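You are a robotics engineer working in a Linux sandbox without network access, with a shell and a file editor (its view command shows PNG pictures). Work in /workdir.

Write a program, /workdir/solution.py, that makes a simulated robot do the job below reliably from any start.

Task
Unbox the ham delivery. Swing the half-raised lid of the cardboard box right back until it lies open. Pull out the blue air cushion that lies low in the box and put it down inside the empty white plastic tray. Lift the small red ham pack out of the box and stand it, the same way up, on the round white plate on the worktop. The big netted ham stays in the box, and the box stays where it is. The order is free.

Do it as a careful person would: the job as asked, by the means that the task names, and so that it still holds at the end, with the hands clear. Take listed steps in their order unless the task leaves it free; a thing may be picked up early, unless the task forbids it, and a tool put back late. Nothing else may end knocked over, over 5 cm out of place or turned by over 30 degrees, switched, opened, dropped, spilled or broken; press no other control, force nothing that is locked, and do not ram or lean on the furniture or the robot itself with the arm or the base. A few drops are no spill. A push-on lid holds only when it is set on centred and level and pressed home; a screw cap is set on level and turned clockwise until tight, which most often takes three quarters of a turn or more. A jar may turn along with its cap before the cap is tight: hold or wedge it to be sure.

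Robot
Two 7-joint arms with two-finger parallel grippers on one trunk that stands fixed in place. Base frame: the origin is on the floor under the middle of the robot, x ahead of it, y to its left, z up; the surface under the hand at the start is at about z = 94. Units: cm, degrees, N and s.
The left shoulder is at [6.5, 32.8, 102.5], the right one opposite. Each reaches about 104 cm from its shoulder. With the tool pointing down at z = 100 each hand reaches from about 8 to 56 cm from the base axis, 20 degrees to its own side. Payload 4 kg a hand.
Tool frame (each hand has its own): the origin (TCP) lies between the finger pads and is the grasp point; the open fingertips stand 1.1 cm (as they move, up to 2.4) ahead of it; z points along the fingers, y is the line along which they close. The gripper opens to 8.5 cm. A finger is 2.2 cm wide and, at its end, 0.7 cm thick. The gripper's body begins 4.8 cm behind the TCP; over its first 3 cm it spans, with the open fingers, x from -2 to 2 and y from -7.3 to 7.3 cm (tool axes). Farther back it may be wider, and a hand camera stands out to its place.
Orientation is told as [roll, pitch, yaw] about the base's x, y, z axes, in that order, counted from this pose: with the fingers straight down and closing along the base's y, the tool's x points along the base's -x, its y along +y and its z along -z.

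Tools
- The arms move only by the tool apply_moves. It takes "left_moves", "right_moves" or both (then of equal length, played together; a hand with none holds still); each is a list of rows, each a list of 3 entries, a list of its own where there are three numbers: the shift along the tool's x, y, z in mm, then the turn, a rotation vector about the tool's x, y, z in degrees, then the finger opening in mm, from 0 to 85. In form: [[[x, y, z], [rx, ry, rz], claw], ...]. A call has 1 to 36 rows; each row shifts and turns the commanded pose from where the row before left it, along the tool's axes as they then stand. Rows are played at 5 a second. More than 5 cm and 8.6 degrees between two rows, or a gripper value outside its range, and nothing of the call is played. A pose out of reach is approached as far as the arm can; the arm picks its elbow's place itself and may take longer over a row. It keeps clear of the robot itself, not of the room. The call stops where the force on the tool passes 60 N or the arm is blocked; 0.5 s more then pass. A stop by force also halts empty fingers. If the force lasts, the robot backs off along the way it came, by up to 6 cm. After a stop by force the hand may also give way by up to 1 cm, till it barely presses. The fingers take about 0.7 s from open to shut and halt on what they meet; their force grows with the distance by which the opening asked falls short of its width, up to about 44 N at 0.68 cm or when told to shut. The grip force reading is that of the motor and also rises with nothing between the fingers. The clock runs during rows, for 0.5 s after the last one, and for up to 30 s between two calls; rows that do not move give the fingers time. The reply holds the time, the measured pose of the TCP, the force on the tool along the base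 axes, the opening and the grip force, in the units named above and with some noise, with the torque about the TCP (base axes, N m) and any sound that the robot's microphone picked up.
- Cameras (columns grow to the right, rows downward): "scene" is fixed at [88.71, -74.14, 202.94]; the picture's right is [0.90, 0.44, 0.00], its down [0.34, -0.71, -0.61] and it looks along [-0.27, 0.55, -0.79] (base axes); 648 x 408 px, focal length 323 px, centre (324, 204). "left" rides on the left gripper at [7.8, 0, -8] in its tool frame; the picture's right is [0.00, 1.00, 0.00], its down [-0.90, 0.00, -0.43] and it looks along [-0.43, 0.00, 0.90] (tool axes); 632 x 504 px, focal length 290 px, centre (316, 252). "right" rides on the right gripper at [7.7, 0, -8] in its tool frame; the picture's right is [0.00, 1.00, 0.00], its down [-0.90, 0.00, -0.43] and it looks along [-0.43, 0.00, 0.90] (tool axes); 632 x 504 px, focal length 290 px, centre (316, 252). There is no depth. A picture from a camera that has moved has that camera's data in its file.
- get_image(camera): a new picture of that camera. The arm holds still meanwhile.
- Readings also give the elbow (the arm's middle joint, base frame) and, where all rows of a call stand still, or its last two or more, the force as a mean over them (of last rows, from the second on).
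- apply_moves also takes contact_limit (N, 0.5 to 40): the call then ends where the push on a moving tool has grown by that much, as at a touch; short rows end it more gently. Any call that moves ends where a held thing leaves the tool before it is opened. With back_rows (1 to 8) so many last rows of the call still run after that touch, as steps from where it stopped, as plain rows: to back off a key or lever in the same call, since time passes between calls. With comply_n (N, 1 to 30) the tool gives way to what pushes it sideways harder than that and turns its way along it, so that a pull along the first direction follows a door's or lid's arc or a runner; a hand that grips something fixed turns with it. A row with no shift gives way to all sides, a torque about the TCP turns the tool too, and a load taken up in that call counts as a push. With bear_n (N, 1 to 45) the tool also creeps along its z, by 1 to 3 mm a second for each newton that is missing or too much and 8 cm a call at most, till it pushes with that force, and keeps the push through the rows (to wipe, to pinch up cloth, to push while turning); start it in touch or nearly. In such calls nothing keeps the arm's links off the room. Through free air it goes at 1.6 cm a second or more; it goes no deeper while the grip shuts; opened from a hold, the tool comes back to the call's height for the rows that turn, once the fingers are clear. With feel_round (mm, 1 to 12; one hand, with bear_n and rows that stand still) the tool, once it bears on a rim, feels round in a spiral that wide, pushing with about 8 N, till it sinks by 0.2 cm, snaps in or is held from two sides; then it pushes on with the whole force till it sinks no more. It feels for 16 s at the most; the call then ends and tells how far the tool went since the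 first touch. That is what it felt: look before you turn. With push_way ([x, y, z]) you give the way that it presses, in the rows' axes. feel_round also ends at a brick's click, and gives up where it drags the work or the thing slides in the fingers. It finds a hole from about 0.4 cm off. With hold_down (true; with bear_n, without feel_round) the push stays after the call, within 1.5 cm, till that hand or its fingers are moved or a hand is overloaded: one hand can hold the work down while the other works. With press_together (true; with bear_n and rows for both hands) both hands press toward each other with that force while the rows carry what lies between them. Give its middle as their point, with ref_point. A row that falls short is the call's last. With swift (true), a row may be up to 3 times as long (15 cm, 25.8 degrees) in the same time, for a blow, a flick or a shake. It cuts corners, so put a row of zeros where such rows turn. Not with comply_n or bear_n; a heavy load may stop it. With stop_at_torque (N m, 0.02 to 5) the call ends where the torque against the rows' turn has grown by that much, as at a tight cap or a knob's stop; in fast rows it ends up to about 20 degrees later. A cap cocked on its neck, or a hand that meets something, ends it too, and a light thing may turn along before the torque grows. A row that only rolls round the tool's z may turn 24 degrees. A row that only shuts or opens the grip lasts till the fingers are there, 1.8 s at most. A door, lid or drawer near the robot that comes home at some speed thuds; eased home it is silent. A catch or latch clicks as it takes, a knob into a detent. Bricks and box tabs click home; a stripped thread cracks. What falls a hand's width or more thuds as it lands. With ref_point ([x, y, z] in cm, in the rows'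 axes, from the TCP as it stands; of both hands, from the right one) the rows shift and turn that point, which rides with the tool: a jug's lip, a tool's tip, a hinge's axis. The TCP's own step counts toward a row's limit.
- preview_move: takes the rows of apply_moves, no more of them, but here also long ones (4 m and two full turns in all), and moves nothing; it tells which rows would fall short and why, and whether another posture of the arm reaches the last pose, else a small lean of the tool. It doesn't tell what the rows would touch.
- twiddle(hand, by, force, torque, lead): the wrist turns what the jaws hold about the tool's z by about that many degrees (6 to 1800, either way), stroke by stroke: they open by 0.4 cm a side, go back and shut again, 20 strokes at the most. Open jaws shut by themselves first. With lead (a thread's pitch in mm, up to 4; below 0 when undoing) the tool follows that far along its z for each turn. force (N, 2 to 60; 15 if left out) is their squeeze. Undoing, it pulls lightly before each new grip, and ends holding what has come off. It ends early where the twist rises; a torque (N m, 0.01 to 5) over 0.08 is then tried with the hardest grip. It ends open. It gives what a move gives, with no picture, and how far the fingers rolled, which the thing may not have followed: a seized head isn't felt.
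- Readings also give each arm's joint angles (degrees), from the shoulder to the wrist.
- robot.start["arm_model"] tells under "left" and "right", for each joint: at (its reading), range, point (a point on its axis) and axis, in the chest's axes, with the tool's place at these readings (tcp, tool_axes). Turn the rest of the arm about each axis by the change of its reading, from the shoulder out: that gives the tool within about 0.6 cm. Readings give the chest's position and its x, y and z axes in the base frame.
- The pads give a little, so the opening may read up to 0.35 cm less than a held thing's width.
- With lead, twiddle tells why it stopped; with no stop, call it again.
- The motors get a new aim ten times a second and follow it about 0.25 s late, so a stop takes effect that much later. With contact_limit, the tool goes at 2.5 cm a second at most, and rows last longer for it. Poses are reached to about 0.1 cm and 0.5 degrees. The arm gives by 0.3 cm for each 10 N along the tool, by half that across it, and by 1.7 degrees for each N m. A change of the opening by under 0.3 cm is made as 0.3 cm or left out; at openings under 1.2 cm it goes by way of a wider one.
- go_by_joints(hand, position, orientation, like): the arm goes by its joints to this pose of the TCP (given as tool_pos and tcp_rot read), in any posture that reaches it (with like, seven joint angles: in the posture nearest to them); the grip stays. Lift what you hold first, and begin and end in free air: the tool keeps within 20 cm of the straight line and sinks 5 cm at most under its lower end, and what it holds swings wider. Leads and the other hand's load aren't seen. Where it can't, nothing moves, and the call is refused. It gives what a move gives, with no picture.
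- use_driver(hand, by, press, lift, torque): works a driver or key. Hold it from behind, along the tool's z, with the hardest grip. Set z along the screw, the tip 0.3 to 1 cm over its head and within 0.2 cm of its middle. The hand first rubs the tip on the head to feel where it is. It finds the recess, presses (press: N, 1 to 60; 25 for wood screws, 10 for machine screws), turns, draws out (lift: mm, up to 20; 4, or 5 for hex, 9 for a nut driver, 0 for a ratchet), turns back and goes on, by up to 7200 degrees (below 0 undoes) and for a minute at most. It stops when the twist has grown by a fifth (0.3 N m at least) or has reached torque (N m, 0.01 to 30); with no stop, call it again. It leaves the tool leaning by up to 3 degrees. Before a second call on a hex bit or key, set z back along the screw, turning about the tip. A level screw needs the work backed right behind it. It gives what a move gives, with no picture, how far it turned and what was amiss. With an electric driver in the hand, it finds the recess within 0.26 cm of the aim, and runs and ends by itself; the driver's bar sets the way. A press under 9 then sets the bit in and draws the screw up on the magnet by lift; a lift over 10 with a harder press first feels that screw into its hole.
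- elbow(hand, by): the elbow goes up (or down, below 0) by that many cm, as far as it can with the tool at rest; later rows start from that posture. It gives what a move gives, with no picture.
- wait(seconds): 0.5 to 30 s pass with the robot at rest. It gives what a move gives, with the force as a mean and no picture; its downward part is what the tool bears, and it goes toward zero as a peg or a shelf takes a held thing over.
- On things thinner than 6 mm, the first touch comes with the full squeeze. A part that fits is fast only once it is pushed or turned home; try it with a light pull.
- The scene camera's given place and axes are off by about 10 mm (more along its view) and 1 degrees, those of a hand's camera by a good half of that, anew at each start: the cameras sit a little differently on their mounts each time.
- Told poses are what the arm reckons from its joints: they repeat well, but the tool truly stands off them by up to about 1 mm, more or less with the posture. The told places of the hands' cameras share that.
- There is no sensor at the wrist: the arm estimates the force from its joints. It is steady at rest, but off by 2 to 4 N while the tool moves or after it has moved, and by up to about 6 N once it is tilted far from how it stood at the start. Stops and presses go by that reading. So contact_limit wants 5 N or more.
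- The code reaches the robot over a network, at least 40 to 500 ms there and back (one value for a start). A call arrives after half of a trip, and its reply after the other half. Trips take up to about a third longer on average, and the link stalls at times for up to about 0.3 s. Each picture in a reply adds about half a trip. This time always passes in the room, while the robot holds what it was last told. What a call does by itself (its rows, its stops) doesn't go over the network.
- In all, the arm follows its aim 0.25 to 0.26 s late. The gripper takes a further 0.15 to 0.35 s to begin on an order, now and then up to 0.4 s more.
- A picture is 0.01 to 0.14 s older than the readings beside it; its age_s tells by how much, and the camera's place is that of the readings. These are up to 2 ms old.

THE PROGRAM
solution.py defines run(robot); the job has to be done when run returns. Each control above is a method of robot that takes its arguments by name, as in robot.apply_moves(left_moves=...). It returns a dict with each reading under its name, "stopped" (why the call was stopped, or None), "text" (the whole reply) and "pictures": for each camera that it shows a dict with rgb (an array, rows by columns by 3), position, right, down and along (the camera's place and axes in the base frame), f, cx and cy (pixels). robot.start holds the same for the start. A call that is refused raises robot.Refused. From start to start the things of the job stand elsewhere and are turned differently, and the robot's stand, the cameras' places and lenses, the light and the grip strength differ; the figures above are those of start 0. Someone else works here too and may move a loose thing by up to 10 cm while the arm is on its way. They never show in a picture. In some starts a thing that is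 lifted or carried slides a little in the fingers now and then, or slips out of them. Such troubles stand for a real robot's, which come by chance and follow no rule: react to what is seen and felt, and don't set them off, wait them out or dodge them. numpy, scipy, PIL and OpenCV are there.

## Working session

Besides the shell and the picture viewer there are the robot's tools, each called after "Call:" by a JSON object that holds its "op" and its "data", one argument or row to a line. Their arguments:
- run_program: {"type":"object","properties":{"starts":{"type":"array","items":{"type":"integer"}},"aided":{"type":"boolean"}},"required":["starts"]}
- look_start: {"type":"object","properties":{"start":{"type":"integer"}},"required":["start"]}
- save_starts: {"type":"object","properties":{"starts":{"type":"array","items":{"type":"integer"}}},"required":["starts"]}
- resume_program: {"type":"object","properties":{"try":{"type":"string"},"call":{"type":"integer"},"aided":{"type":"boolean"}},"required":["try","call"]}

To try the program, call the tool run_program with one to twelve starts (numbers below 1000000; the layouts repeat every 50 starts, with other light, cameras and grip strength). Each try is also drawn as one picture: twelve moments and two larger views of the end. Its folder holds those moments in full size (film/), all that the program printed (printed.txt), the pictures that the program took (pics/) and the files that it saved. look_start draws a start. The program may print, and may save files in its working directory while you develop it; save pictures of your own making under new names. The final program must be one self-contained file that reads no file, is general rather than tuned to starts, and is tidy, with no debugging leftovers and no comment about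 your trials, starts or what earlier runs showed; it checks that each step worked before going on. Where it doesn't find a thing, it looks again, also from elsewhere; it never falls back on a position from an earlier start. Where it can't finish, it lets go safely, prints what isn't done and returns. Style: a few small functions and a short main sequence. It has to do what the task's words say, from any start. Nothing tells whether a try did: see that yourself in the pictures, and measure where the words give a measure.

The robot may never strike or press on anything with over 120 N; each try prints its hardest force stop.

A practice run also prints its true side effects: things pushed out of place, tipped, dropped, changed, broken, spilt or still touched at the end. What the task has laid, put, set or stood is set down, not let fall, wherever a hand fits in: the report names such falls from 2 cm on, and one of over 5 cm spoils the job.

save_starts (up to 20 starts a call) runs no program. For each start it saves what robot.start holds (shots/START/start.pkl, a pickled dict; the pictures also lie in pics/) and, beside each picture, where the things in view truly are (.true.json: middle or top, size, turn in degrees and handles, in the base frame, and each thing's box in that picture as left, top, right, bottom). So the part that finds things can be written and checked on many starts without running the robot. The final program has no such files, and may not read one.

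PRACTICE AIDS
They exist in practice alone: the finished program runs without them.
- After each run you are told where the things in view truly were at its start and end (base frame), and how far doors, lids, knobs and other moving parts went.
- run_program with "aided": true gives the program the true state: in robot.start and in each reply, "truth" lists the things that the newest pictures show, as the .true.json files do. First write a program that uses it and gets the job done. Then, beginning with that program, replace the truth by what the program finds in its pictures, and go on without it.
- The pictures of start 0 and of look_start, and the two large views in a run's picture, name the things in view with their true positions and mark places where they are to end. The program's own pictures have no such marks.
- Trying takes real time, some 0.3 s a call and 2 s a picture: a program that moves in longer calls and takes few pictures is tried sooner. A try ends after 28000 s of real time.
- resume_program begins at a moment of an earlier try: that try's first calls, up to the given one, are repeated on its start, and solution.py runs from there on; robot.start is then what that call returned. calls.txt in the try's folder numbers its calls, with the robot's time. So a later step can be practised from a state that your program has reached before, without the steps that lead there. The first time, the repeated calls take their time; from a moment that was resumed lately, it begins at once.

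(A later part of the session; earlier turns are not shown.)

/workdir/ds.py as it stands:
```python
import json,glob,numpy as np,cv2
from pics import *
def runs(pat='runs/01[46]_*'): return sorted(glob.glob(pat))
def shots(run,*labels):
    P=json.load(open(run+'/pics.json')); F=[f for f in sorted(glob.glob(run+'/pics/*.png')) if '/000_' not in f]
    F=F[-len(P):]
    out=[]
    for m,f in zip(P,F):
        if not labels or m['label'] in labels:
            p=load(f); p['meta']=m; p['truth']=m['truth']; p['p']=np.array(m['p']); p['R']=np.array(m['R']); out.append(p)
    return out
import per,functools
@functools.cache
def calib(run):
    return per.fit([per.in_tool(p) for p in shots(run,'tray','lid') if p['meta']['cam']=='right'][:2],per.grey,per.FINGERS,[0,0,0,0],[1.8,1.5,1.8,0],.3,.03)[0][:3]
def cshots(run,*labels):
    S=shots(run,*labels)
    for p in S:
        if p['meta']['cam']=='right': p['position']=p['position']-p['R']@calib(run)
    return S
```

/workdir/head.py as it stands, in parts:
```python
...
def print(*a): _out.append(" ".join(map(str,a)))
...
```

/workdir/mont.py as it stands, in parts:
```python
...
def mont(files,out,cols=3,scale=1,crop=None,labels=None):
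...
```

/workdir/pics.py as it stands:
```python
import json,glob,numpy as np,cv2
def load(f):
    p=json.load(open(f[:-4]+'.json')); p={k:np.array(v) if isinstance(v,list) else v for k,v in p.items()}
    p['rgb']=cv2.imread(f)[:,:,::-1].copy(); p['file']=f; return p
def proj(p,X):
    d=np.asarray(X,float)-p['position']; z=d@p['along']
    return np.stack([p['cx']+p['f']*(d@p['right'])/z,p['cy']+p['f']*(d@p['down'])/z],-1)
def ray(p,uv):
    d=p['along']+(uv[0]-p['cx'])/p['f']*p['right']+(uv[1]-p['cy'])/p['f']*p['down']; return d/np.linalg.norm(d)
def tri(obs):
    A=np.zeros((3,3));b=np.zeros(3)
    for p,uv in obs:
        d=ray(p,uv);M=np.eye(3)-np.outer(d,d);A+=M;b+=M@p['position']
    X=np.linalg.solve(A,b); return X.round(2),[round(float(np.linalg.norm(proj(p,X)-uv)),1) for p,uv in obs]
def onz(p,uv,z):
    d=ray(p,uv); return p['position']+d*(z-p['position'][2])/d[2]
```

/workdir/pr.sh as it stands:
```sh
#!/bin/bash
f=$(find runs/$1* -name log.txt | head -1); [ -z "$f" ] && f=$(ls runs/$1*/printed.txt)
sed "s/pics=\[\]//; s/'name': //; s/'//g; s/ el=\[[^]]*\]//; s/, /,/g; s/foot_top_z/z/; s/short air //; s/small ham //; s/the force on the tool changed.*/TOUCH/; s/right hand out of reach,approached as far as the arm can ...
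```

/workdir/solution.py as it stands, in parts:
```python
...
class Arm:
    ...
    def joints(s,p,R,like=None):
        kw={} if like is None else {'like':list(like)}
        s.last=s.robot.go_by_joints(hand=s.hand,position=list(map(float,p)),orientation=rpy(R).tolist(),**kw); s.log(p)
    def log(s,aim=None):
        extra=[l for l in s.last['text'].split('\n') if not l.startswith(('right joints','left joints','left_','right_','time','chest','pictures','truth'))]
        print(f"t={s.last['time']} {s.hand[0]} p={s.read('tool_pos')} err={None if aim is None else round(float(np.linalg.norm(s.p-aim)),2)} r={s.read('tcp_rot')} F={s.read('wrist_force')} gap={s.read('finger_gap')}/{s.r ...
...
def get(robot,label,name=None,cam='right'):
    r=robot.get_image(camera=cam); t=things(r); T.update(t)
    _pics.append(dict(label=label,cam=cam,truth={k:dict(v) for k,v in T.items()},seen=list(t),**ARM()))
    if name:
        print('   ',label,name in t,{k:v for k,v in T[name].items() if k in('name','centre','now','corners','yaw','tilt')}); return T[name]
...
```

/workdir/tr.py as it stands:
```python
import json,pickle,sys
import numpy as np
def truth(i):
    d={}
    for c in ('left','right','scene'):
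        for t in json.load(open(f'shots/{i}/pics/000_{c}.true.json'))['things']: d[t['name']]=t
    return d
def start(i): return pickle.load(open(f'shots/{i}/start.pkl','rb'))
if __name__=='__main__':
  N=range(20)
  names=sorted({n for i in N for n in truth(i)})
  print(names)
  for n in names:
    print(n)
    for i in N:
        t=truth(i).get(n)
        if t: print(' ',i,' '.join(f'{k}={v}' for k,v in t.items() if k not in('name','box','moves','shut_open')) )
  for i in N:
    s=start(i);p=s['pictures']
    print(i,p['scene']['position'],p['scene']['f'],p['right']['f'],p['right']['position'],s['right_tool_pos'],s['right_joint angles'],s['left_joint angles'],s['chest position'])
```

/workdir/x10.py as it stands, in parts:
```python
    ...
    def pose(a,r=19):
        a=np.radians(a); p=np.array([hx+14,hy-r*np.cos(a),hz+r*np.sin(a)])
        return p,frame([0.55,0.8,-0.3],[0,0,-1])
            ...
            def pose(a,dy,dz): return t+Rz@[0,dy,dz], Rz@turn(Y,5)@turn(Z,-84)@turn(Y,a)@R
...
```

View /workdir/start0/pics/000_scene.png

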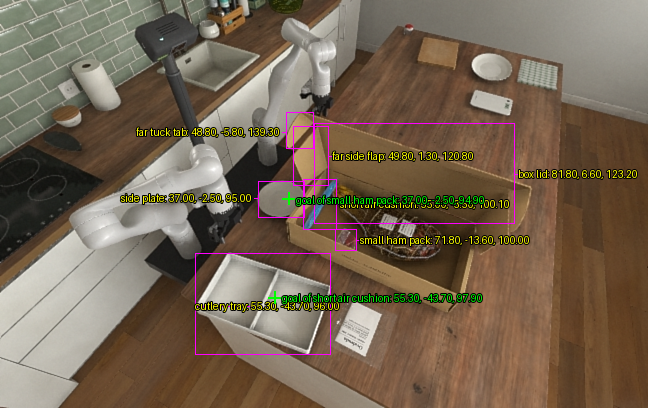

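```bash
cd /workdir && ls runs/016_start17 runs/016_start17/film && ./pr.sh 016_start17 200 && cat t10.py | head -60
```

```text
runs/016_start17:
calls.txt
film
film.png
log.txt
pics
pics.json
printed.txt
solution.py

runs/016_start17/film:
00_0s.png
01_21s.png
02_28s.png
03_34s.png
04_46s.png
05_57s.png
06_63s.png
07_77s.png
08_90s.png
09_103s.png
10_109s.png
11_119s.png
t=1.6 l p=[27.0,45.02,118.03] err=0.04 r=[0.2,-0.1,-0.3] F=[0.3,-1.1,0.9] gap=8.51/0.0 q=[-91,-14,-43,89,-9,100,-132] 
t=15.4 r p=[34.02,-45.03,123.99] err=0.04 r=[0.2,0.0,-89.9] F=[1.6,2.6,-1.1] gap=8.51/0.1 q=[-49,2,-27,69,1,109,113] 
t=17.7 r p=[41.92,-31.18,125.99] err=0.03 r=[-0.1,49.8,-115.1] F=[0.9,0.5,0.3] gap=8.51/0.0 q=[-57,2,-20,85,-49,100,95] 
t=21.2 r p=[53.95,-29.2,123.99] err=0.05 r=[-73.0,-0.2,145.7] F=[4.5,0.6,1.1] gap=0.0/31.2 q=[-48,12,-18,99,-72,80,18] 
t=27.6 r p=[66.11,16.22,124.91] err=0.23 r=[-72.9,-0.1,145.2] F=[3.5,0.9,2.5] gap=0.0/30.9 q=[17,29,-22,74,-56,18,-20] 
t=29.5 r p=[65.91,-2.71,125.1] err=0.15 r=[-72.9,0.5,145.5] F=[3.5,0.8,2.8] gap=0.0/31.7 q=[-14,21,-32,86,-69,36,1] 
t=33.7 r p=[47.95,-4.81,131.54] err=0.13 r=[1.4,26.4,-89.4] F=[1.3,1.0,-0.5] gap=8.51/0.1 q=[10,29,-31,25,-7,113,51] 
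    lid True {box lid,centre: [81.8,21.6,103.6],now: 198.3}
t=37.2 r p=[52.03,-48.0,124.5] err=0.18 r=[8.8,7.7,-88.7] F=[-0.3,1.1,-1.1] gap=8.51/0.1 q=[-36,26,-26,38,2,111,104] 
    tray True {cutlery tray,centre: [56.5,-44.9,96.0],yaw: 0.0,tilt: 0}
t=39.9 r p=[56.34,-15.98,119.75] err=0.15 r=[-2.6,18.0,-89.1] F=[1.8,-0.1,-0.5] gap=8.51/0.1 q=[-1,36,-28,34,-2,109,69] 
    cushion1 True {cushion,centre: [55.0,-8.5,100.1],corners: [[52.6,4.8,94.6],[52.9,-20.8,94.6],[58.7,-21.5,108.8],[57.5,3.9,106.6]]}
t=41.5 r p=[57.43,-18.56,115.11] err=0.09 r=[-0.2,30.1,-90.1] F=[1.8,0.3,-0.5] gap=4.53/0.0 q=[-17,32,-32,56,-13,91,78] 
    cushion2 True {cushion,centre: [55.0,-8.5,100.1],corners: [[52.6,4.8,94.6],[52.9,-20.8,94.6],[58.7,-21.5,108.8],[57.5,3.9,106.6]]}
t=42.7 r p=[57.93,-20.63,110.6] err=0.13 r=[-9.4,29.9,-94.8] F=[2.3,1.1,-0.8] gap=4.53/0.1 q=[-17,39,-31,53,-12,95,78] 
t=45.8 r p=[57.39,-17.73,105.21] err=0.21 r=[-9.2,29.4,-94.6] F=[1.6,-1.0,-0.6] gap=4.53/0.1 q=[-15,38,-31,64,-12,84,79] 
t=47.6 r p=[57.39,-17.72,105.32] err=None r=[-9.2,29.4,-94.6] F=[1.7,-1.4,-0.7] gap=1.84/38.9 q=[-15,38,-31,64,-12,84,79] 
t=49.4 r p=[57.78,-17.71,110.4] err=0.02 r=[-9.1,29.4,-94.6] F=[1.4,1.8,-2.7] gap=1.79/38.5 q=[-14,38,-31,54,-12,93,76] 
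t=51.8 r p=[56.27,-18.79,123.38] err=0.1 r=[-0.1,30.3,-89.9] F=[3.1,1.1,-2.6] gap=1.79/39.2 q=[-14,33,-32,39,-13,105,72] 
    cushion held True {cushion,centre: [56.5,-9.5,117.3],corners: [[53.7,-21.8,112.0],[56.8,-22.7,127.0],[59.6,2.9,123.5],[56.6,3.5,110.9]]}
t=55.1 r p=[51.27,-44.83,122.01] err=0.08 r=[-19.8,23.2,176.3] F=[2.4,-0.2,0.4] gap=1.84/38.5 q=[-43,12,-13,69,-25,88,29] 
    tray held0 True {cushion,centre: [59.8,-42.5,115.5],corners: [[47.7,-46.8,125.5],[71.8,-48.6,123.4],[72.2,-39.8,108.2],[46.9,-39.2,112.3]]}
[56.5,-44.9,96.0]
t=56.9 r p=[51.32,-46.94,112.03] err=0.05 r=[-46.2,16.4,164.8] F=[1.0,1.7,3.0] gap=1.84/38.6 q=[-55,25,-15,80,-41,87,40] 
    tray held1 True {cushion,centre: [59.7,-42.4,106.5],corners: [[46.9,-37.6,105.9],[47.9,-50.2,114.6],[71.6,-51.7,110.3],[71.8,-37.3,100.2]]}
[56.5,-44.9,96.0]
t=58.6 r p=[51.29,-48.36,107.03] err=0.05 r=[-63.9,8.3,159.6] F=[2.7,0.4,1.9] gap=1.84/38.7 q=[-59,38,-15,82,-48,92,42] 
t=61.1 r p=[51.28,-48.6,101.99] err=0.02 r=[-64.0,8.3,159.1] F=[2.5,0.8,0.8] gap=1.84/38.8 q=[-60,42,-15,85,-48,87,48] 
    laid True {cushion,centre: [59.9,-42.6,99.2],corners: [[47.1,-37.6,99.5],[47.7,-52.3,103.4],[71.4,-53.0,99.3],[72.5,-35.8,96.9]]}
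t=63.1 r p=[51.27,-48.59,101.98] err=None r=[-64.4,8.5,159.1] F=[2.7,1.9,1.2] gap=4.05/0.1 q=[-60,42,-15,85,-48,87,48] 
t=65.1 r p=[48.93,-53.55,105.56] err=0.07 r=[-64.3,8.5,159.0] F=[2.6,0.9,0.8] gap=4.05/0.1 q=[-64,43,-14,77,-46,96,45] 
t=66.9 r p=[51.4,-50.91,115.98] err=0.1 r=[-25.6,21.8,173.9] F=[2.8,1.0,0.9] gap=4.05/0.0 q=[-50,20,-12,71,-29,86,38] 
t=70.2 r p=[52.09,-47.86,124.41] err=0.09 r=[9.0,7.7,-88.8] F=[2.5,0.9,-1.6] gap=8.51/0.1 q=[-35,26,-24,39,1,110,104] 
    tray after True {cushion,centre: [61.0,-43.7,97.3],corners: [[47.9,-52.9,98.8],[71.5,-55.1,95.8],[74.2,-37.8,95.6],[48.8,-37.7,98.8]]}
[56.5,-44.9,96.0] 0.0
t=72.8 r p=[38.98,-20.48,123.5] err=0.09 r=[0.1,9.9,-90.0] F=[0.4,0.3,-0.6] gap=8.51/0.0 q=[-15,7,-33,66,-6,105,71] 
    plate True {side plate,centre: [39.0,-16.4,95.0],yaw: -90.0,tilt: 0}
t=75.1 r p=[66.25,-24.32,119.6] err=0.06 r=[15.8,12.9,-86.5] F=[1.2,0.7,-0.2] gap=8.51/0.2 q=[-9,35,-30,36,8,94,79] 
    pack1 True {pack,centre: [71.8,-18.6,100.0],yaw: 90.0,tilt: 0}
t=76.7 r p=[70.36,-18.98,112.2] err=0.06 r=[9.1,0.7,-90.2] F=[0.0,1.6,-1.8] gap=8.51/0.0 q=[11,52,-21,12,20,108,75] 
    pack2 True {pack,centre: [71.8,-18.6,100.0],yaw: 90.0,tilt: 0}
t=78.0 r p=[70.76,-19.02,108.21] err=0.06 r=[6.9,0.1,-90.2] F=[1.3,0.5,0.5] gap=8.51/0.0 q=[9,52,-21,19,19,103,74] 
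    pack3 True {pack,centre: [71.8,-18.6,100.0],yaw: 90.0,tilt: 0}
t=81.5 r p=[71.66,-19.06,101.38] err=0.1 r=[7.1,-0.2,-90.0] F=[-0.9,0.3,1.1] gap=8.51/0.1 q=[7,51,-21,35,19,89,71] 
t=84.0 r p=[71.74,-19.03,101.33] err=None r=[7.0,-0.2,-90.0] F=[-0.3,-0.4,1.2] gap=6.97/38.5 q=[7,51,-21,35,19,89,71] 
    pack gripped True {pack,centre: [71.8,-18.6,100.0],yaw: 90.0,tilt: 0}
t=86.1 r p=[71.35,-18.51,104.38] err=0.08 r=[7.2,-0.1,-89.9] F=[0.4,0.6,-4.9] gap=6.99/38.8 q=[8,51,-21,29,19,94,72] 
t=87.9 r p=[69.86,-17.98,112.0] err=7.97 r=[8.2,0.5,-89.8] F=[-0.3,1.1,0.0] gap=0.48/1.9 q=[12,53,-20,10,19,109,75] stopped in row 6 (right hand): the held thing left the tool
    slip True {pack,centre: [70.5,-19.4,100.0],yaw: 86.0,tilt: 2}
t=90.2 r p=[65.65,-24.94,119.64] err=0.15 r=[13.9,12.6,-87.3] F=[-1.6,-0.3,-0.8] gap=8.49/0.0 q=[-8,36,-29,34,7,97,79] 
    pack1 True {pack,centre: [70.5,-19.4,100.0],yaw: 86.0,tilt: 2}
t=91.6 r p=[69.01,-19.79,112.32] err=0.13 r=[7.4,-0.1,-94.0] F=[-0.2,0.5,1.7] gap=8.49/0.0 q=[10,50,-19,15,19,108,71] 
    pack2 True {pack,centre: [70.5,-19.4,100.0],yaw: 86.0,tilt: 2}
t=92.8 r p=[69.47,-19.62,108.21] err=0.13 r=[6.8,0.0,-93.9] F=[0.6,-0.9,-2.2] gap=8.49/0.2 q=[8,48,-20,27,18,99,69] 
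    pack3 True {pack,centre: [70.5,-19.4,100.0],yaw: 86.0,tilt: 2}
t=97.1 r p=[70.35,-19.82,101.36] err=0.06 r=[6.8,0.0,-93.8] F=[0.5,1.2,1.0] gap=8.49/0.0 q=[6,48,-20,41,17,86,67] 
t=99.1 r p=[70.39,-19.81,101.28] err=None r=[6.8,0.0,-94.2] F=[-1.4,1.3,1.5] gap=6.97/38.4 q=[6,48,-20,41,17,86,67] 
    pack gripped True {pack,centre: [70.5,-19.4,100.0],yaw: 85.0,tilt: 2}
t=100.6 r p=[69.96,-19.32,104.34] err=0.1 r=[7.1,0.3,-94.1] F=[1.5,1.5,-3.5] gap=6.97/38.0 q=[7,48,-20,37,17,91,67] 
t=103.4 r p=[65.39,-18.77,119.23] err=0.09 r=[12.8,1.5,-93.9] F=[0.6,0.3,-3.3] gap=6.92/34.9 q=[10,39,-19,25,17,104,68] 
    pack lifted True {pack,centre: [65.7,-18.6,118.0],yaw: 81.0,tilt: 5}
t=106.3 r p=[38.93,-16.9,119.4] err=0.16 r=[6.9,0.3,-90.0] F=[0.2,1.6,-3.7] gap=6.88/34.6 q=[6,4,-25,76,5,94,60] 
    plate held0 True {pack,centre: [39.1,-17.4,117.9],yaw: 85.0,tilt: 4}
t=109.1 r p=[39.11,-16.82,105.24] err=0.13 r=[7.1,-0.1,-90.1] F=[2.2,-0.2,-4.0] gap=6.88/34.6 q=[6,6,-25,101,7,68,57] 
    plate held1 True {pack,centre: [39.3,-17.3,103.7],yaw: 85.0,tilt: 5}
[39.0,-16.4,95.0]
t=112.7 r p=[38.99,-16.88,101.84] err=2.04 r=[7.0,-0.1,-90.0] F=[1.6,0.6,-1.2] gap=6.88/34.4 q=[6,7,-25,106,8,62,56] stopped in row 14 (right hand): TOUCH
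t=114.5 r p=[38.99,-16.88,101.84] err=None r=[7.1,-0.1,-90.0] F=[1.8,0.7,1.2] gap=8.49/0.1 q=[6,7,-25,106,8,62,56] 
t=117.2 r p=[37.31,-16.87,115.77] err=0.06 r=[7.1,-0.1,-90.0] F=[0.6,0.1,-1.0] gap=8.49/0.0 q=[6,2,-25,85,4,88,59] 
    pack after0 True {pack,centre: [39.1,-17.8,100.2],yaw: 85.0,tilt: 0}
t=118.5 r p=[39.03,-20.53,123.52] err=0.08 r=[-0.1,10.1,-90.0] F=[2.4,1.6,-2.8] gap=8.49/0.1 q=[-3,6,-17,66,-8,105,73] 
    pack after True {pack,centre: [39.1,-17.8,100.2],yaw: 85.0,tilt: 0}
END
from t7 import *
import tr
print([ (j['range']) for j in tr.start(0)['arm_model']['right']['joints']] if 'joints' in tr.start(0)['arm_model']['right'] else tr.start(0)['arm_model']['right'])
for r in runs()[1:]:
    T=shots(r,'tray after')[0]['truth']; t=T['cutlery tray']; R=turn(Z,(t['yaw']+90)%180-90)
    print(r[-7:],((np.array(T['short air cushion']['corners'])-[*t['centre'][:2],94])@R).round(1).tolist())
def unit(v): return np.array(v,float)/np.linalg.norm(v)
def frame(z,y): z=unit(z); y=unit(y-z*(y@z)); return np.column_stack([np.cross(y,z),y,z])
M=np.load('tmp/pack.npy')-[0,0,5.6]
RESTS=[(np.eye(3),5.6)]+[(frame(-np.array(n),Z).T,3.5) for n in((0,-1,0),(.25,.97,0),(.99,0,.12),(-.99,0,-.12))]
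def rank(S,g):
    o=[]
    for R,h in RESTS:
        pose,s=fit(S,meat,[M@R.T],[g[0],g[1],94.4+h,0],[8,8,.4,180],1,.12); o.append((s,pose))
    return ' '.join(f'{s:.2f}' for s,_ in o),max(o,key=lambda a:a[0])[1].round(1)
for r in runs()[:5]:
    S=cshots(r,'pack1','pack2')[:2]; print(r[-7:],*rank(S,S[0]['truth']['small ham pack']['centre']),'single',rank(S[:1],S[0]['truth']['small ham pack']['centre'])[0])
    S=cshots(r,'pack after0','pack after')
    if S: print('  plate',*rank(S,S[0]['truth']['small ham pack']['centre']))
S=cshots(runs()[0])[-2:]; print('lying',*rank(S,[70,-23]),S[0]['truth']['small ham pack'],rank(S[1:],[70,-23]))
```

```bash
cd /workdir && python -c "
from ds import *; from mont import mont
S=shots('runs/016_start17')
print([(p['meta']['label']) for p in S])
S=[p for p in S if p['meta']['label'] in('box','lid','tray','cushion1','cushion2','tray held0','tray after','plate','pack1','pack2','plate held0','pack after') and p['meta']['cam']=='right']
seen=set();T=[]
for p in S:
    if p['meta']['label'] not in seen: seen.add(p['meta']['label']);T.append(p)
mont([p['file'] for p in T],'tmp/m.png',4,0.7,labels=[p['meta']['label'] for p in T])
"
```

```text
['box', 'lid', 'lid', 'tray', 'cushion1', 'cushion2', 'cushion3', 'cushion held', 'tray held0', 'tray held1', 'laid', 'tray after', 'plate', 'pack1', 'pack2', 'pack3', 'pack gripped', 'slip', 'pack1', 'pack2', 'pack3', 'pack gripped', 'pack lifted', 'plate held0', 'plate held1', 'pack after0', 'pack after']
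```

View /workdir/tmp/m.png

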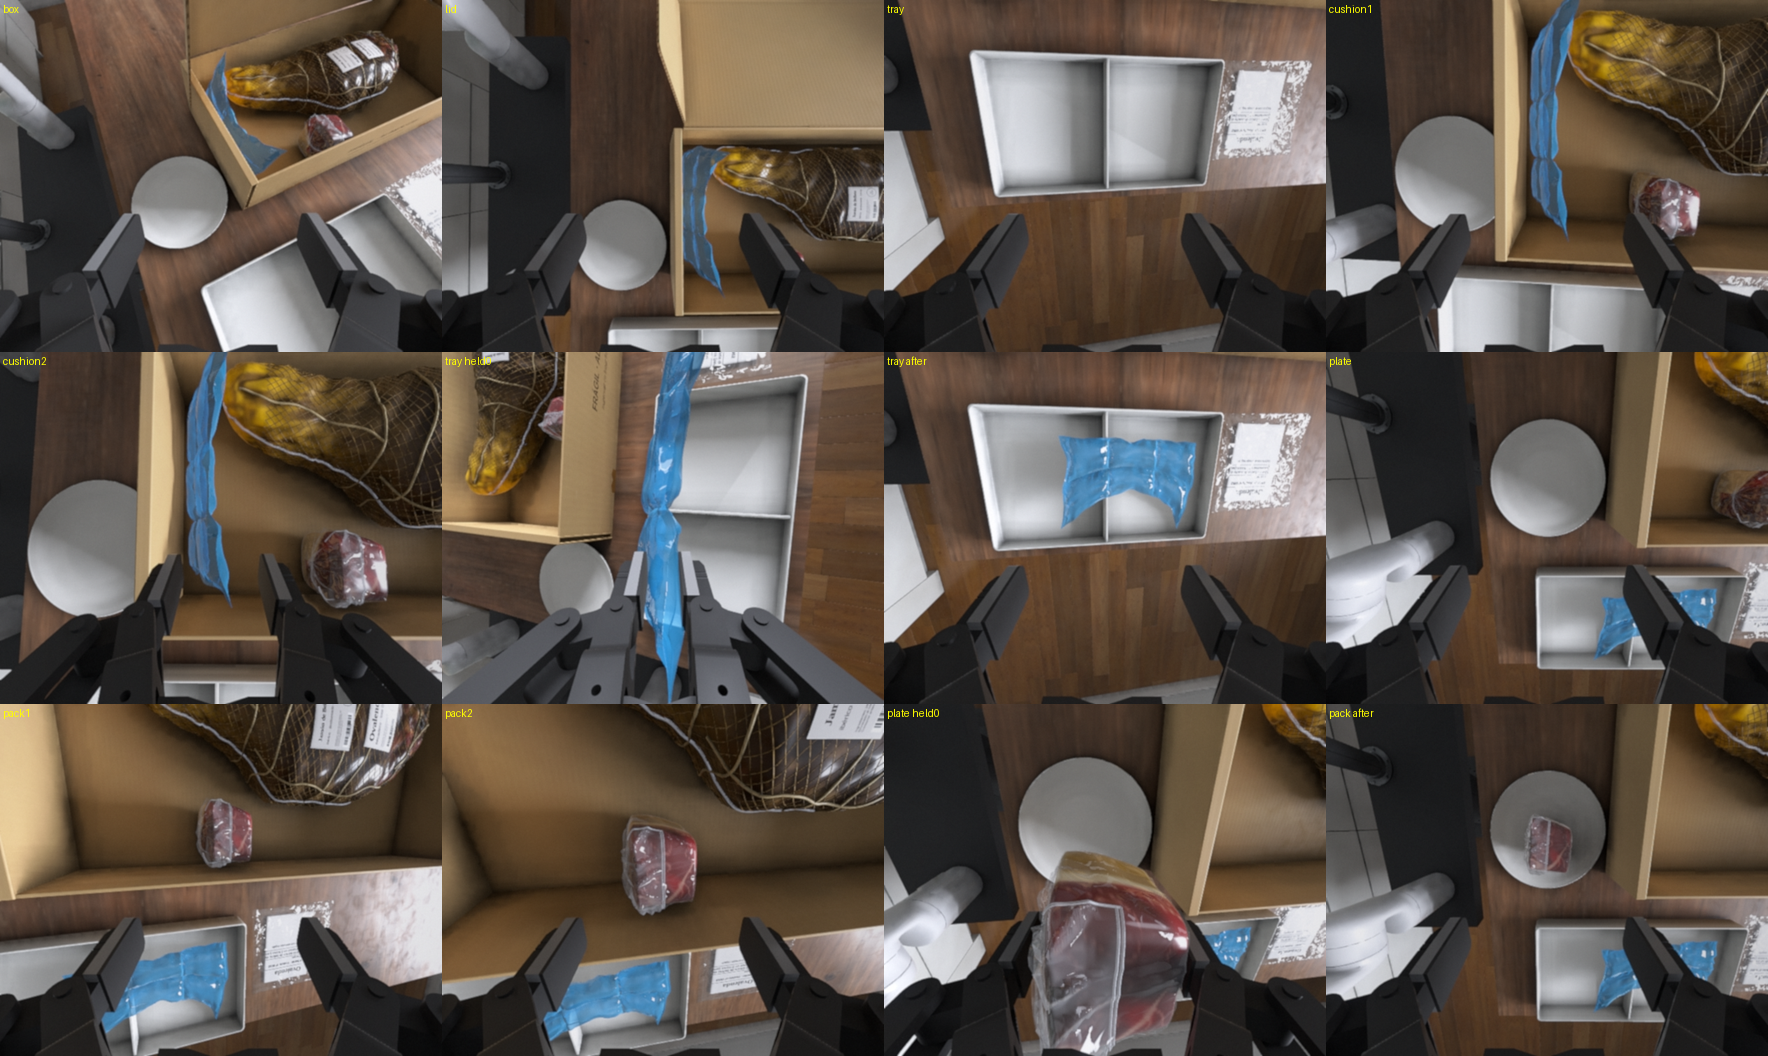

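```bash
cd /workdir && cat > prog.py <<'EOF'
"""Unbox the ham delivery: open the lid, lay the air cushion in the tray, stand the ham pack on the plate.

Things are found by fitting the outline of a simple model to the colour edges in a picture.
A thing's place is [x, y, z, yaw], a hand's pose is (position, axes); cm and degrees, base frame.
"""
import itertools
from collections import namedtuple

import cv2
import numpy as np
from scipy.spatial.transform import Rotation


class Setback(Exception):
    """A step did not go as planned."""


# ---------------------------------------------------------------- geometry

X, Y, Z = np.eye(3)


def turn(axis, degrees):
    return Rotation.from_rotvec(axis / np.linalg.norm(axis) * degrees, degrees=True).as_matrix()


def frame(z, y):
    """Axes with the given z, and with y as near as it can be to the given one."""
    x = np.cross(y, z)
    axes = np.column_stack([x, np.cross(z, x), z])
    return axes / np.linalg.norm(axes, axis=0)


def at(place, offset):
    """The point that lies at this offset in a thing's own axes."""
    return place[:3] + turn(Z, place[3]) @ offset


def apart(one, other):
    return np.linalg.norm(one[:2] - other[:2])


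def block(xs, ys, zs):
    return np.array(list(itertools.product(xs, ys, zs)), float)


WORKTOP = 94.0
CLEAR = 121.0                             # at this height a hand and its load pass over the box
SHOULDER = np.array([6.5, -32.8, 102.5])
DOWN = np.diag([-1.0, 1.0, -1.0])         # the tool's axes at orientation [0, 0, 0]
ACROSS = turn(Z, -90) @ DOWN              # fingers down and closing along x, camera on the left
CIRCLE = np.array([turn(Z, angle)[:2, 0] for angle in range(7, 360, 15)], "f4")


def reachable(position, axes):
    """Whether the right arm gets there, going by the wrist's distance and its bend."""
    to_wrist = position - 31 * axes[:, 2] - SHOULDER
    reach = np.linalg.norm(to_wrist)
    slant = np.arccos(np.clip((31.4 ** 2 + reach ** 2 - 42.1 ** 2) / (2 * 31.4 * reach), -1, 1))
    return reach < 72.5 and np.degrees(np.arccos(to_wrist @ axes[:, 2] / reach) - slant) < 112


def lean(point, axes, offset=(0, 0, 0)):
    """The pose that has the point at this offset in the tool, leaning outward as far as reach demands."""
    for angle in range(60):
        leaning = turn(np.cross(point - SHOULDER, Z), angle) @ axes
        if reachable(point - leaning @ offset, leaning):
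            return point - leaning @ offset, leaning
    raise Setback("a place is out of reach")


def overlook(place):
    """A pose above everything from which the hand camera sees this place clear of the fingers."""
    return lean(np.array([*place[:2], WORKTOP + 3]), turn(X, 10) @ ACROSS, (-0.7, 0, 28))


def backed(pose, distance):
    position, axes = pose
    return lean(position - distance * axes[:, 2], axes)


# ---------------------------------------------------------------- seeing

def grey(r, g, b):
    return np.minimum(b - r, 0) / 0.2


def card(r, g, b):
    return np.clip(g - b - 0.6 * (r - g), 0, 0.6) / 0.2


def blue(r, g, b):
    return np.clip(b - r, -0.3, 0.4) / 0.4


def red(r, g, b):
    return np.minimum(r + b - 2 * g, 0.2) / 0.25


def tinted(picture, tint):
    """How strongly each pixel shows the tint, whatever its brightness."""
    return tint(*np.log(cv2.GaussianBlur(picture["rgb"].astype("f4"), (0, 0), 0.8) + 10).transpose(2, 0, 1))


def outlines(picture, part, places):
    """The corners, in pixels, of a convex part's outline at each of the places."""
    turns = Rotation.from_rotvec(places[:, 3:] * Z, degrees=True).as_matrix()
    points = part @ turns.transpose(0, 2, 1) + places[:, None, :3] - picture["position"]
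    local = points @ np.column_stack([picture["right"], picture["down"], picture["along"]])
    pixels = picture["f"] * local[..., :2] / np.maximum(local[..., 2:], 1) + [picture["cx"] - 0.5, picture["cy"] - 0.5]
    return np.take_along_axis(pixels, (pixels @ CIRCLE.T).argmax(1)[..., None], 1).astype("f4")


def contrast(picture, tint, parts, places, blur):
    """For each place, how much stronger the tint is just inside the parts' outlines than just outside."""
    distance = np.linalg.norm(places[:, :3].mean(0) + parts[0].mean(0) - picture["position"])
    width = max(1.5, blur * picture["f"] / distance)
    tint = cv2.blur(tint, (int(width) | 1,) * 2)
    total = seen = 0
    for part in parts:
        corners = outlines(picture, part, places)
        sides = np.roll(corners, -1, 1) - corners
        lengths = np.linalg.norm(sides, axis=2).repeat(8, 1)
        outward = sides[..., ::-1].repeat(8, 1) * np.float32([width, -width]) / (lengths[..., None] + 1e-6)
        spots = corners[:, :, None] + sides[:, :, None] * np.linspace(0.06, 0.94, 8, dtype="f4")[:, None]
        inner, outer = (cv2.remap(tint, spots.reshape(outward.shape) + way * outward, None, cv2.INTER_LINEAR,
                                  borderValue=np.nan) for way in (-1, 1))
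        total += np.nansum(np.tanh(inner - outer) * lengths, 1)
        seen += np.sum(np.isfinite(inner - outer) * lengths, 1)
    return total / (seen.mean() + 1)


def fit(pictures, thing, guess, span):
    """The place within span of the guess where the thing's outline fits best, and how well it fits."""
    random = np.random.default_rng(0)
    tints = [tinted(picture, thing.tint) for picture in pictures]
    guess, span, blur = np.array(guess, float), np.array(span, float), thing.blur
    scale = np.array([1, 1, 1, 60 / np.linalg.norm(np.vstack(thing.parts)[:, :2], axis=1).max()])
    count = int(np.clip(np.prod(1 + 2 * span / (blur * scale)), 400, 8000))
    places = guess + span * random.uniform(-1, 1, (count, 4))
    for _ in range(8):
        scores = np.mean([contrast(*view, thing.parts, places, blur) for view in zip(pictures, tints)], 0)
        best = places[np.argsort(-scores)[:10]]
        nearby = best.repeat(30, 0) + 0.6 * blur * scale * random.normal(size=(300, 4))
        places = np.clip(np.vstack([best, nearby]), guess - span, guess + span)
        blur *= 0.65
    return best[0], scores.max()


# ---------------------------------------------------------------- the things

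# parts: convex pieces, with the origin under the middle; blur: the coarsest search step;
# least: the contrast that counts as seen; span: how far around a guess it is looked for.
Thing = namedtuple("Thing", "name tint parts blur least span")

HINGE = np.array([0, 15.5, 14.5])
LID = np.array([[x * side, -out, -down] for side in (-1, 1)
                for x, out, down in [(29.9, 0, 0), (29.9, 31.2, 0), (29.9, 42, 4.5), (34, 7, 11), (35.5, 35, 11.5)]])
CUSHION_ENDS = [np.array([[-2.1, -11.3, 0], [3.2, -12.3, 13.6], [-2.1, -4.5, 1.7], [1.9, -4.4, 8.4], [-1.9, -9.2, 6], [2.6, -8.9, 5.5]]),
                np.array([[-3.1, 13.9, 1.5], [3.5, 12.4, 14.2], [-2.5, 3.9, 2.2], [1.3, 5.3, 10.4], [-2.1, 8.1, 5.7], [1.9, 7.5, 5.8]])]
CUSHION_MIDDLE = np.vstack([CUSHION_ENDS[0][2:4], CUSHION_ENDS[1][2:4], [[-2.4, -0.5, 6.1], [1.6, 0.5, 5.3]]])
MEAT = np.array([[-2.9, -2.9, 2.6], [2.8, -3.1, 2.2], [2.7, 3, 5.8], [-2.1, 4, 7], [-2.3, -4.4, 7.3], [2.9, -3.4, 6.6],
                 [3.1, 2.7, 9.2], [-2.7, 3.9, 8.1], [-2.4, -3.1, 10.9], [3.2, -3, 8.9], [0.2, 2.5, 10.3], [-2.2, 4.4, 10]])

FINGERS = Thing("fingers", grey, [block((-1.1, 1.1), (4.45 * side, 5.3 * side), (-2.6, 1.2)) for side in (-1, 1)],
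                0.3, 0.2, (1.8, 1.5, 1.8, 0))
BOX = Thing("box", card, [block((-31.7, 31.7), (-15.4, 15.4), (0, 14.3))], 1, 0.18, (5, 5, 0, 5))
TRAY = Thing("tray", grey, [block((-20, 20), (-11.3, 11.3), (0, 4))], 2, 0.25, (14, 14, 0, 40))
PLATE = Thing("plate", grey, [np.column_stack([9.95 * CIRCLE, np.full(24, 1.9)])], 1.5, 0.25, (20, 20, 0, 0))
CUSHION = Thing("cushion", blue, [*CUSHION_ENDS, CUSHION_MIDDLE], 1.5, 0.18, (12, 10, 0, 20))
PACK = Thing("ham pack", red, [MEAT], 1, 0.28, (12, 12, 0.4, 180))


def lid_at(angle):
    return LID @ turn(X, -angle).T + HINGE


# ---------------------------------------------------------------- the arm

class Arm:
    def __init__(self, robot, side):
        self.robot, self.side, self.reply = robot, side, robot.start
        self.claw = 85
        self.taken_at = None
        self.finger_views, self.mount_error = [], np.zeros(3)

    @property
    def position(self):
        return np.array(self.reply[f"{self.side}_tool_pos"])

    @property
    def axes(self):
        return Rotation.from_euler("xyz", self.reply[f"{self.side}_tcp_rot"], degrees=True).as_matrix() @ DOWN

    @property
    def gap(self):
        return self.reply[f"{self.side}_finger_gap"]

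    @property
    def holding(self):
        return self.claw == 0 and self.gap > 0.8

    def move(self, *poses, step=3.5, **options):
        """Go through the poses in straight lines, and make sure that the hand arrived."""
        rows, position, axes = [], self.position, self.axes
        for target, target_axes in poses:
            spin = Rotation.from_matrix(axes.T @ target_axes).as_rotvec(degrees=True)
            count = int(max(np.linalg.norm(target - position) / step, np.linalg.norm(spin) / 7)) + 1
            for _ in range(count):
                rows.append([(10 * axes.T @ (target - position) / count).tolist(), (spin / count).tolist(), self.claw])
                axes = axes @ Rotation.from_rotvec(spin / count, degrees=True).as_matrix()
            position = target
        for first in range(0, len(rows), 36):
            self.reply = self.robot.apply_moves(**{f"{self.side}_moves": rows[first:first + 36]}, **options)
            if self.reply["stopped"]:
                raise Setback(self.reply["stopped"])
        if np.linalg.norm(self.position - position) > 1.5:
            raise Setback("the hand fell short of its aim")

    def swing(self, pose, like):
        """Go to the pose in the posture nearest to the given joint angles."""
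        orientation = Rotation.from_matrix(pose[1] @ DOWN).as_euler("xyz", degrees=True)
        self.reply = self.robot.go_by_joints(hand=self.side, position=pose[0].tolist(), orientation=orientation.tolist(), like=like)
        if self.reply["stopped"]:
            raise Setback(self.reply["stopped"])

    def grip(self, opening):
        self.claw = opening
        self.move(*[(self.position, self.axes)] * 4)

    def rise(self):
        if self.position[2] < CLEAR - 2:
            self.move(lean(np.array([*self.position[:2], CLEAR]), self.axes), step=1.5)

    def look(self):
        """A picture from the hand camera, whose place on its mount is corrected by where it sees the open fingers."""
        picture = dict(self.robot.get_image(camera=self.side)["pictures"][self.side])
        if self.gap > 8.4 and len(self.finger_views) < 5:
            in_tool = {way: self.axes.T @ picture[way] for way in ("right", "down", "along")}
            self.finger_views.append({**picture, **in_tool, "position": self.axes.T @ (picture["position"] - self.position)})
            self.mount_error = fit(self.finger_views, FINGERS, np.zeros(4), FINGERS.span)[0][:3]
        picture["position"] = picture["position"] - self.axes @ self.mount_error
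        return picture


# ---------------------------------------------------------------- finding and handling

def find(arm, thing, guesses, viewpoint=overlook, within=6):
    """Look at one guessed place after another, and follow the thing until it is where it was expected."""
    for guess in guesses:
        for _ in range(4):
            arm.move(viewpoint(guess), step=2.5)
            place, score = fit([arm.look()], thing, guess, thing.span)
            if score < thing.least:
                break
            if apart(place, guess) < within:
                return place
            guess = place
    raise Setback(f"the {thing.name} was not found")


def around(place, distance=10):
    return [place + distance * np.array([x, y, 0, 0]) for x, y in [(0, 0), (0, -1), (0, 1), (-1, 0), (1, 0)]]


def over_worktop():
    return [np.array([x, y, WORKTOP, 0]) for x, y in [(40, -10), (40, -35), (60, -50), (70, -25), (40, 10)]]


def over_box(box, *spots):
    return [np.array([*at(box, (x, y, 0.4)), box[3]]) for x, y in spots]


def from_scene(robot, thing):
    """A first, rough place for a large thing, from the fixed camera."""
    picture = robot.get_image(camera="scene")["pictures"]["scene"]
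    return fit([picture], thing._replace(blur=3), (65, -20, WORKTOP, 0), (35, 45, 0, 30))[0]


def take(arm, pose, widths):
    """Slide the open fingers over a thing, grip it and lift it a little; it has to be and stay of its width."""
    arm.move(backed(pose, 6))
    arm.move(pose, step=1, contact_limit=8)
    arm.grip(0)
    arm.taken_at, width = pose, arm.gap
    if not widths[0] < width < widths[1]:
        raise Setback("the grip missed")
    arm.move(lean(pose[0] + 4 * Z, pose[1]), step=1)
    if arm.gap < width - 0.3:
        raise Setback("the thing slid in the fingers")


def set_down(arm, pose):
    """Lower the held thing until its support stops it, let go and draw back."""
    position, axes = pose
    arm.move((position + 6 * Z, axes), step=1.5)
    for _ in range(4):
        height = arm.position[2]
        try:
            arm.move((position - 2 * Z, axes), step=0.4, contact_limit=6)
        except Setback:
            pass
        if height - arm.position[2] < 0.6 or not arm.holding:
            break
    let_go(arm)


def let_go(arm):
    arm.grip(min(85, 10 * arm.gap + 25))
    arm.move(backed((arm.position, arm.axes), 6), step=1)
    arm.rise()


# ---------------------------------------------------------------- the steps

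def find_box(arm):
    def viewpoint(box):
        return lean(at(box, (-40, -22.5, 32)), turn(Z, box[3] - 25) @ turn(X, 50) @ ACROSS)

    with_lid = BOX._replace(parts=[*BOX.parts, lid_at(70)])
    return find(arm, BOX, around(from_scene(arm.robot, with_lid), 6), viewpoint, within=4)


def open_lid(arm, watcher, box):
    """Push the lid's inside round the hinge with the shut fingers until it falls back."""
    axes = turn(Z, box[3]) @ frame(np.array([0.55, 0.8, -0.3]), -Z)
    arc = [(at(box, HINGE + turn(X, -angle) @ (-16, -19, 0)), axes) for angle in range(50, 121, 10)]
    watcher.look()
    arm.claw = 0
    arm.move((at(box, (-28, -20.5, 30)), axes))
    arm.move(*arc, step=2)
    arm.move(arc[1])
    arm.claw = 85
    arm.move(overlook(at(box, (-25, -5, 0))))
    watcher.look()


def cushion_grip(cushion):
    return lean(at(cushion, (2.3, -9.2, 11.1)), turn(Z, cushion[3]) @ turn(Y, 8) @ turn(X, 30) @ ACROSS)


def over_tray(tray, tilt, sideways, height):
    """The pose that holds the cushion along the tray, tilted from upright towards lying."""
    axes = turn(Z, tray[3]) @ turn(Y, 5) @ turn(Z, -84) @ turn(Y, tilt + 8) @ turn(X, 30) @ ACROSS
    return lean(at(tray, (-5.2, sideways, height)), axes)


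def move_cushion(arm, box):
    tray = find(arm, TRAY, [from_scene(arm.robot, TRAY), *over_worktop()])
    cushion = find(arm, CUSHION, over_box(box, (-22, 0), (-10, -4), (-30, -6)))
    arm.claw = 45
    cushion = find(arm, CUSHION, [cushion], lambda place: lean(at(place, (2.5, -10, 21)), turn(X, 30) @ ACROSS), within=1.5)
    take(arm, cushion_grip(cushion), (0.8, 3.5))
    arm.move(lean(at(cushion, (1.3, -10, 29)), turn(X, 30) @ ACROSS), step=1.5)
    tray = find(arm, TRAY, around(tray), lambda place: over_tray(place, 10, 0, 28), within=2.5)
    arm.move(over_tray(tray, 55, -2.5, 13), step=1.5)
    arm.move(over_tray(tray, 55, -2.7, 8), step=1, contact_limit=8)
    let_go(arm)
    arm.claw = 85
    tray = find(arm, TRAY, around(tray))


def pack_grip(pack):
    yaw = (pack[3] + 90) % 180 - 90
    return lean(at(pack, (-0.15, -0.4, 6.9)), turn(Z, yaw) @ turn(Y, -7) @ ACROSS)


def move_pack(arm, box):
    plate = find(arm, PLATE, over_worktop())
    pack = find(arm, PACK, [*over_box(box, (-12, -8), (-22, 2), (8, -8)), plate, *over_worktop()])
    pack = find(arm, PACK, [pack], lambda place: backed(pack_grip(place), 11), within=1)
    take(arm, pack_grip(pack), (6, 7.8))
    arm.rise()
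    plate = find(arm, PLATE, around(plate), lambda place: lean(np.array([*place[:2], CLEAR]), ACROSS), within=2)
    set_down(arm, lean(plate[:3] + (0, 0, 7.5), turn(Y, -7) @ ACROSS))
    pack = find(arm, PACK, [plate])
    if apart(pack, plate) > 4:
        raise Setback("the pack is off the middle of the plate")


def back_off(arm):
    """Put back whatever is still held, and get the open hand clear."""
    if arm.holding:
        if apart(arm.position, arm.taken_at[0]) > 2:
            arm.rise()
            arm.move(lean(np.array([*arm.taken_at[0][:2], CLEAR]), arm.taken_at[1]), step=2.5)
        set_down(arm, arm.taken_at)
    arm.rise()
    arm.grip(85)


def attempt(arm, task, step, *arguments):
    """Do a step, starting it afresh after a setback; say so if it stays undone."""
    for _ in range(5):
        try:
            step(arm, *arguments)
            return True
        except (Setback, arm.robot.Refused) as setback:
            reason = setback
            back_off(arm)
    print(f"Not done: {task} ({reason}).")
    return False


def run(robot):
    arm, watcher = Arm(robot, "right"), Arm(robot, "left")
    try:
        watcher.move((np.array([25, 45, 122]), turn(Z, -20) @ turn(Y, -30) @ DOWN))
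        arm.swing((np.array([34, -45, 124]), ACROSS), like=[-20, 0, 0, 85, 0, 90, 70])
        box = find_box(arm)
        if attempt(arm, "opening the lid", open_lid, watcher, box):
            attempt(arm, "laying the cushion in the tray", move_cushion, box)
            attempt(arm, "standing the ham pack on the plate", move_pack, box)
    except (Setback, robot.Refused) as setback:
        print(f"The job is not finished: {setback}.")
EOF
cat > harness.py <<'EOF'


# ================= practice harness (not part of the program) =================
import json as _json, time as _time, builtins as _b, traceback as _tb
_out=[]; _pics=[]; _T={}; _arms={}
def _log(*a): _out.append(" ".join(map(str,a)))
def print(*a): _log('PRINT',*a); _b.print(*a)
_r=lambda v,n=1: np.round(np.asarray(v,float),n).tolist()
_move=Arm.move
def _mv(s,*poses,**k):
    _arms[s.side]=s; e=''
    try: return _move(s,*poses,**k)
    except Exception as x: e='!! '+str(x)[:70]; raise
    finally:
        g=lambda n:s.reply[f'{s.side}_{n}']
        _log(f"t={s.reply['time']} {s.side[0]} p={_r(g('tool_pos'))} e={np.linalg.norm(s.position-poses[-1][0]):.1f} r={_r(g('tcp_rot'),0)} F={g('wrist_force')} gap={g('finger_gap')} q={np.round(g('joint angles')).astype(int).tolist()}",e,*[l for l in s.reply['text'].split('\n') if 'sound' in l.lower() or 'thud' in l])
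Arm.move=_mv
_fit=fit
def fit(pictures,thing,guess,span):
    t=_time.process_time(); p,s=_fit(pictures,thing,guess,span)
    key={'box':'box','tray':'cutlery tray','plate':'side plate','cushion':'short air cushion','ham pack':'small ham pack'}.get(thing.name)
    tr=_T.get(key,{}); tr={k:tr[k] for k in('centre','yaw','tilt') if k in tr}
    _log(f"   FIT #{len(_pics)-1} {thing.name} {_r(p,2)} s={s:.2f} guess={_r(guess)} {_time.process_time()-t:.1f}s",tr or '')
    if _pics: _pics[-1].setdefault('fits',[]).append([thing.name,_r(p,3),float(s),_r(guess,3)]); _pics[-1]['mount']=_arms['right'].mount_error if 'right' in _arms else None
    return p,s
_init=Setback.__init__
def _si(s,*a): Exception.__init__(s,*a); _log('   SETBACK',*a)
Setback.__init__=_si
class _Robot:
    def __init__(s,r): s._r=r
    def __getattr__(s,k): return getattr(s._r,k)
    def get_image(s,camera):
        r=s._r.get_image(camera=camera); _T.update({t['name']:dict(t) for t in r.get('truth',[])})
        a=_arms.get(camera); _pics.append(dict(label='',cam=camera,truth=dict(_T),p=a and a.position,R=a and a.axes,gap=a and a.gap)); return r
_run=run
def run(robot):
    try: (globals().get('_probe') or _run)(_Robot(robot))
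    except Exception: _log(_tb.format_exc()); raise
    finally:
        open("log.txt","w").write("\n".join(_out)+"\n"); _json.dump(_pics,open('pics.json','w'),default=lambda o:np.asarray(o).tolist())
EOF
cat prog.py harness.py > solution.py && python -c "import solution" && wc prog.py
```

```text
  415  2179 17645 prog.py
```

Call:
{"op": "run_program", "data": {
  "starts": [50],
  "aided": true
}}

```text
start 50: the program ran to its end; ended at 126 s after 67 calls; force stops 0; side effects: none; picture: runs/018_start50/film.png
truly, at the start (base frame, cm): box lid middle [81.8, 6.6, 123.2], turned to 70.6 degrees (shut 0.0, open 197.0); small ham pack middle [71.8, -13.6, 100.0], turned 90.0 degrees; side plate middle [37.0, -2.5, 95.0], turned 91.0 degrees; short air cushion middle [55.0, -3.5, 100.1]; cutlery tray middle [55.3, -43.7, 96.0], turned 7.0 degrees; far side flap middle [49.8, 1.3, 120.8], turned to 19.5 degrees (shut 0.0, open 80.0); far tuck tab middle [48.8, -5.8, 139.3], turned to 24.0 degrees (shut 0.0, open 80.0)
truly, at the end (base frame, cm): box lid middle [81.8, 26.6, 103.6], turned to 198.3 degrees (shut 0.0, open 197.0); small ham pack middle [37.2, -1.5, 100.2], turned 89.0 degrees; side plate middle [37.0, -2.5, 95.0], turned 91.0 degrees; short air cushion middle [59.3, -40.4, 97.4]; cutlery tray middle [55.3, -43.7, 96.0], turned 7.0 degrees; far tuck tab middle [48.8, 46.8, 103.7], turned to 24.0 degrees (shut 0.0, open 80.0); far side flap middle [49.8, 28.0, 109.3], turned to 19.5 degrees (shut 0.0, open 80.0)
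truly, parts that move: box lid turns from 0 (shut) to 197 (open) degrees: 70.6 at the start, 70.6 to 198.3 on the way, 198.3 at the end; far side flap turns from 0 (shut) to 80 (open) degrees: 19.5 at the start, 19.5 to 19.5 on the way, 19.5 at the end; far tuck tab turns from 0 (shut) to 80 (open) degrees: 24 at the start, 24 to 24 on the way, 24 at the end; front flap turns from 90 (shut) to 21 (open) degrees: 22 at the start, 22 to 22 on the way, 22 at the end
Not done: laying the cushion in the tray (the hand fell short of its aim).
```

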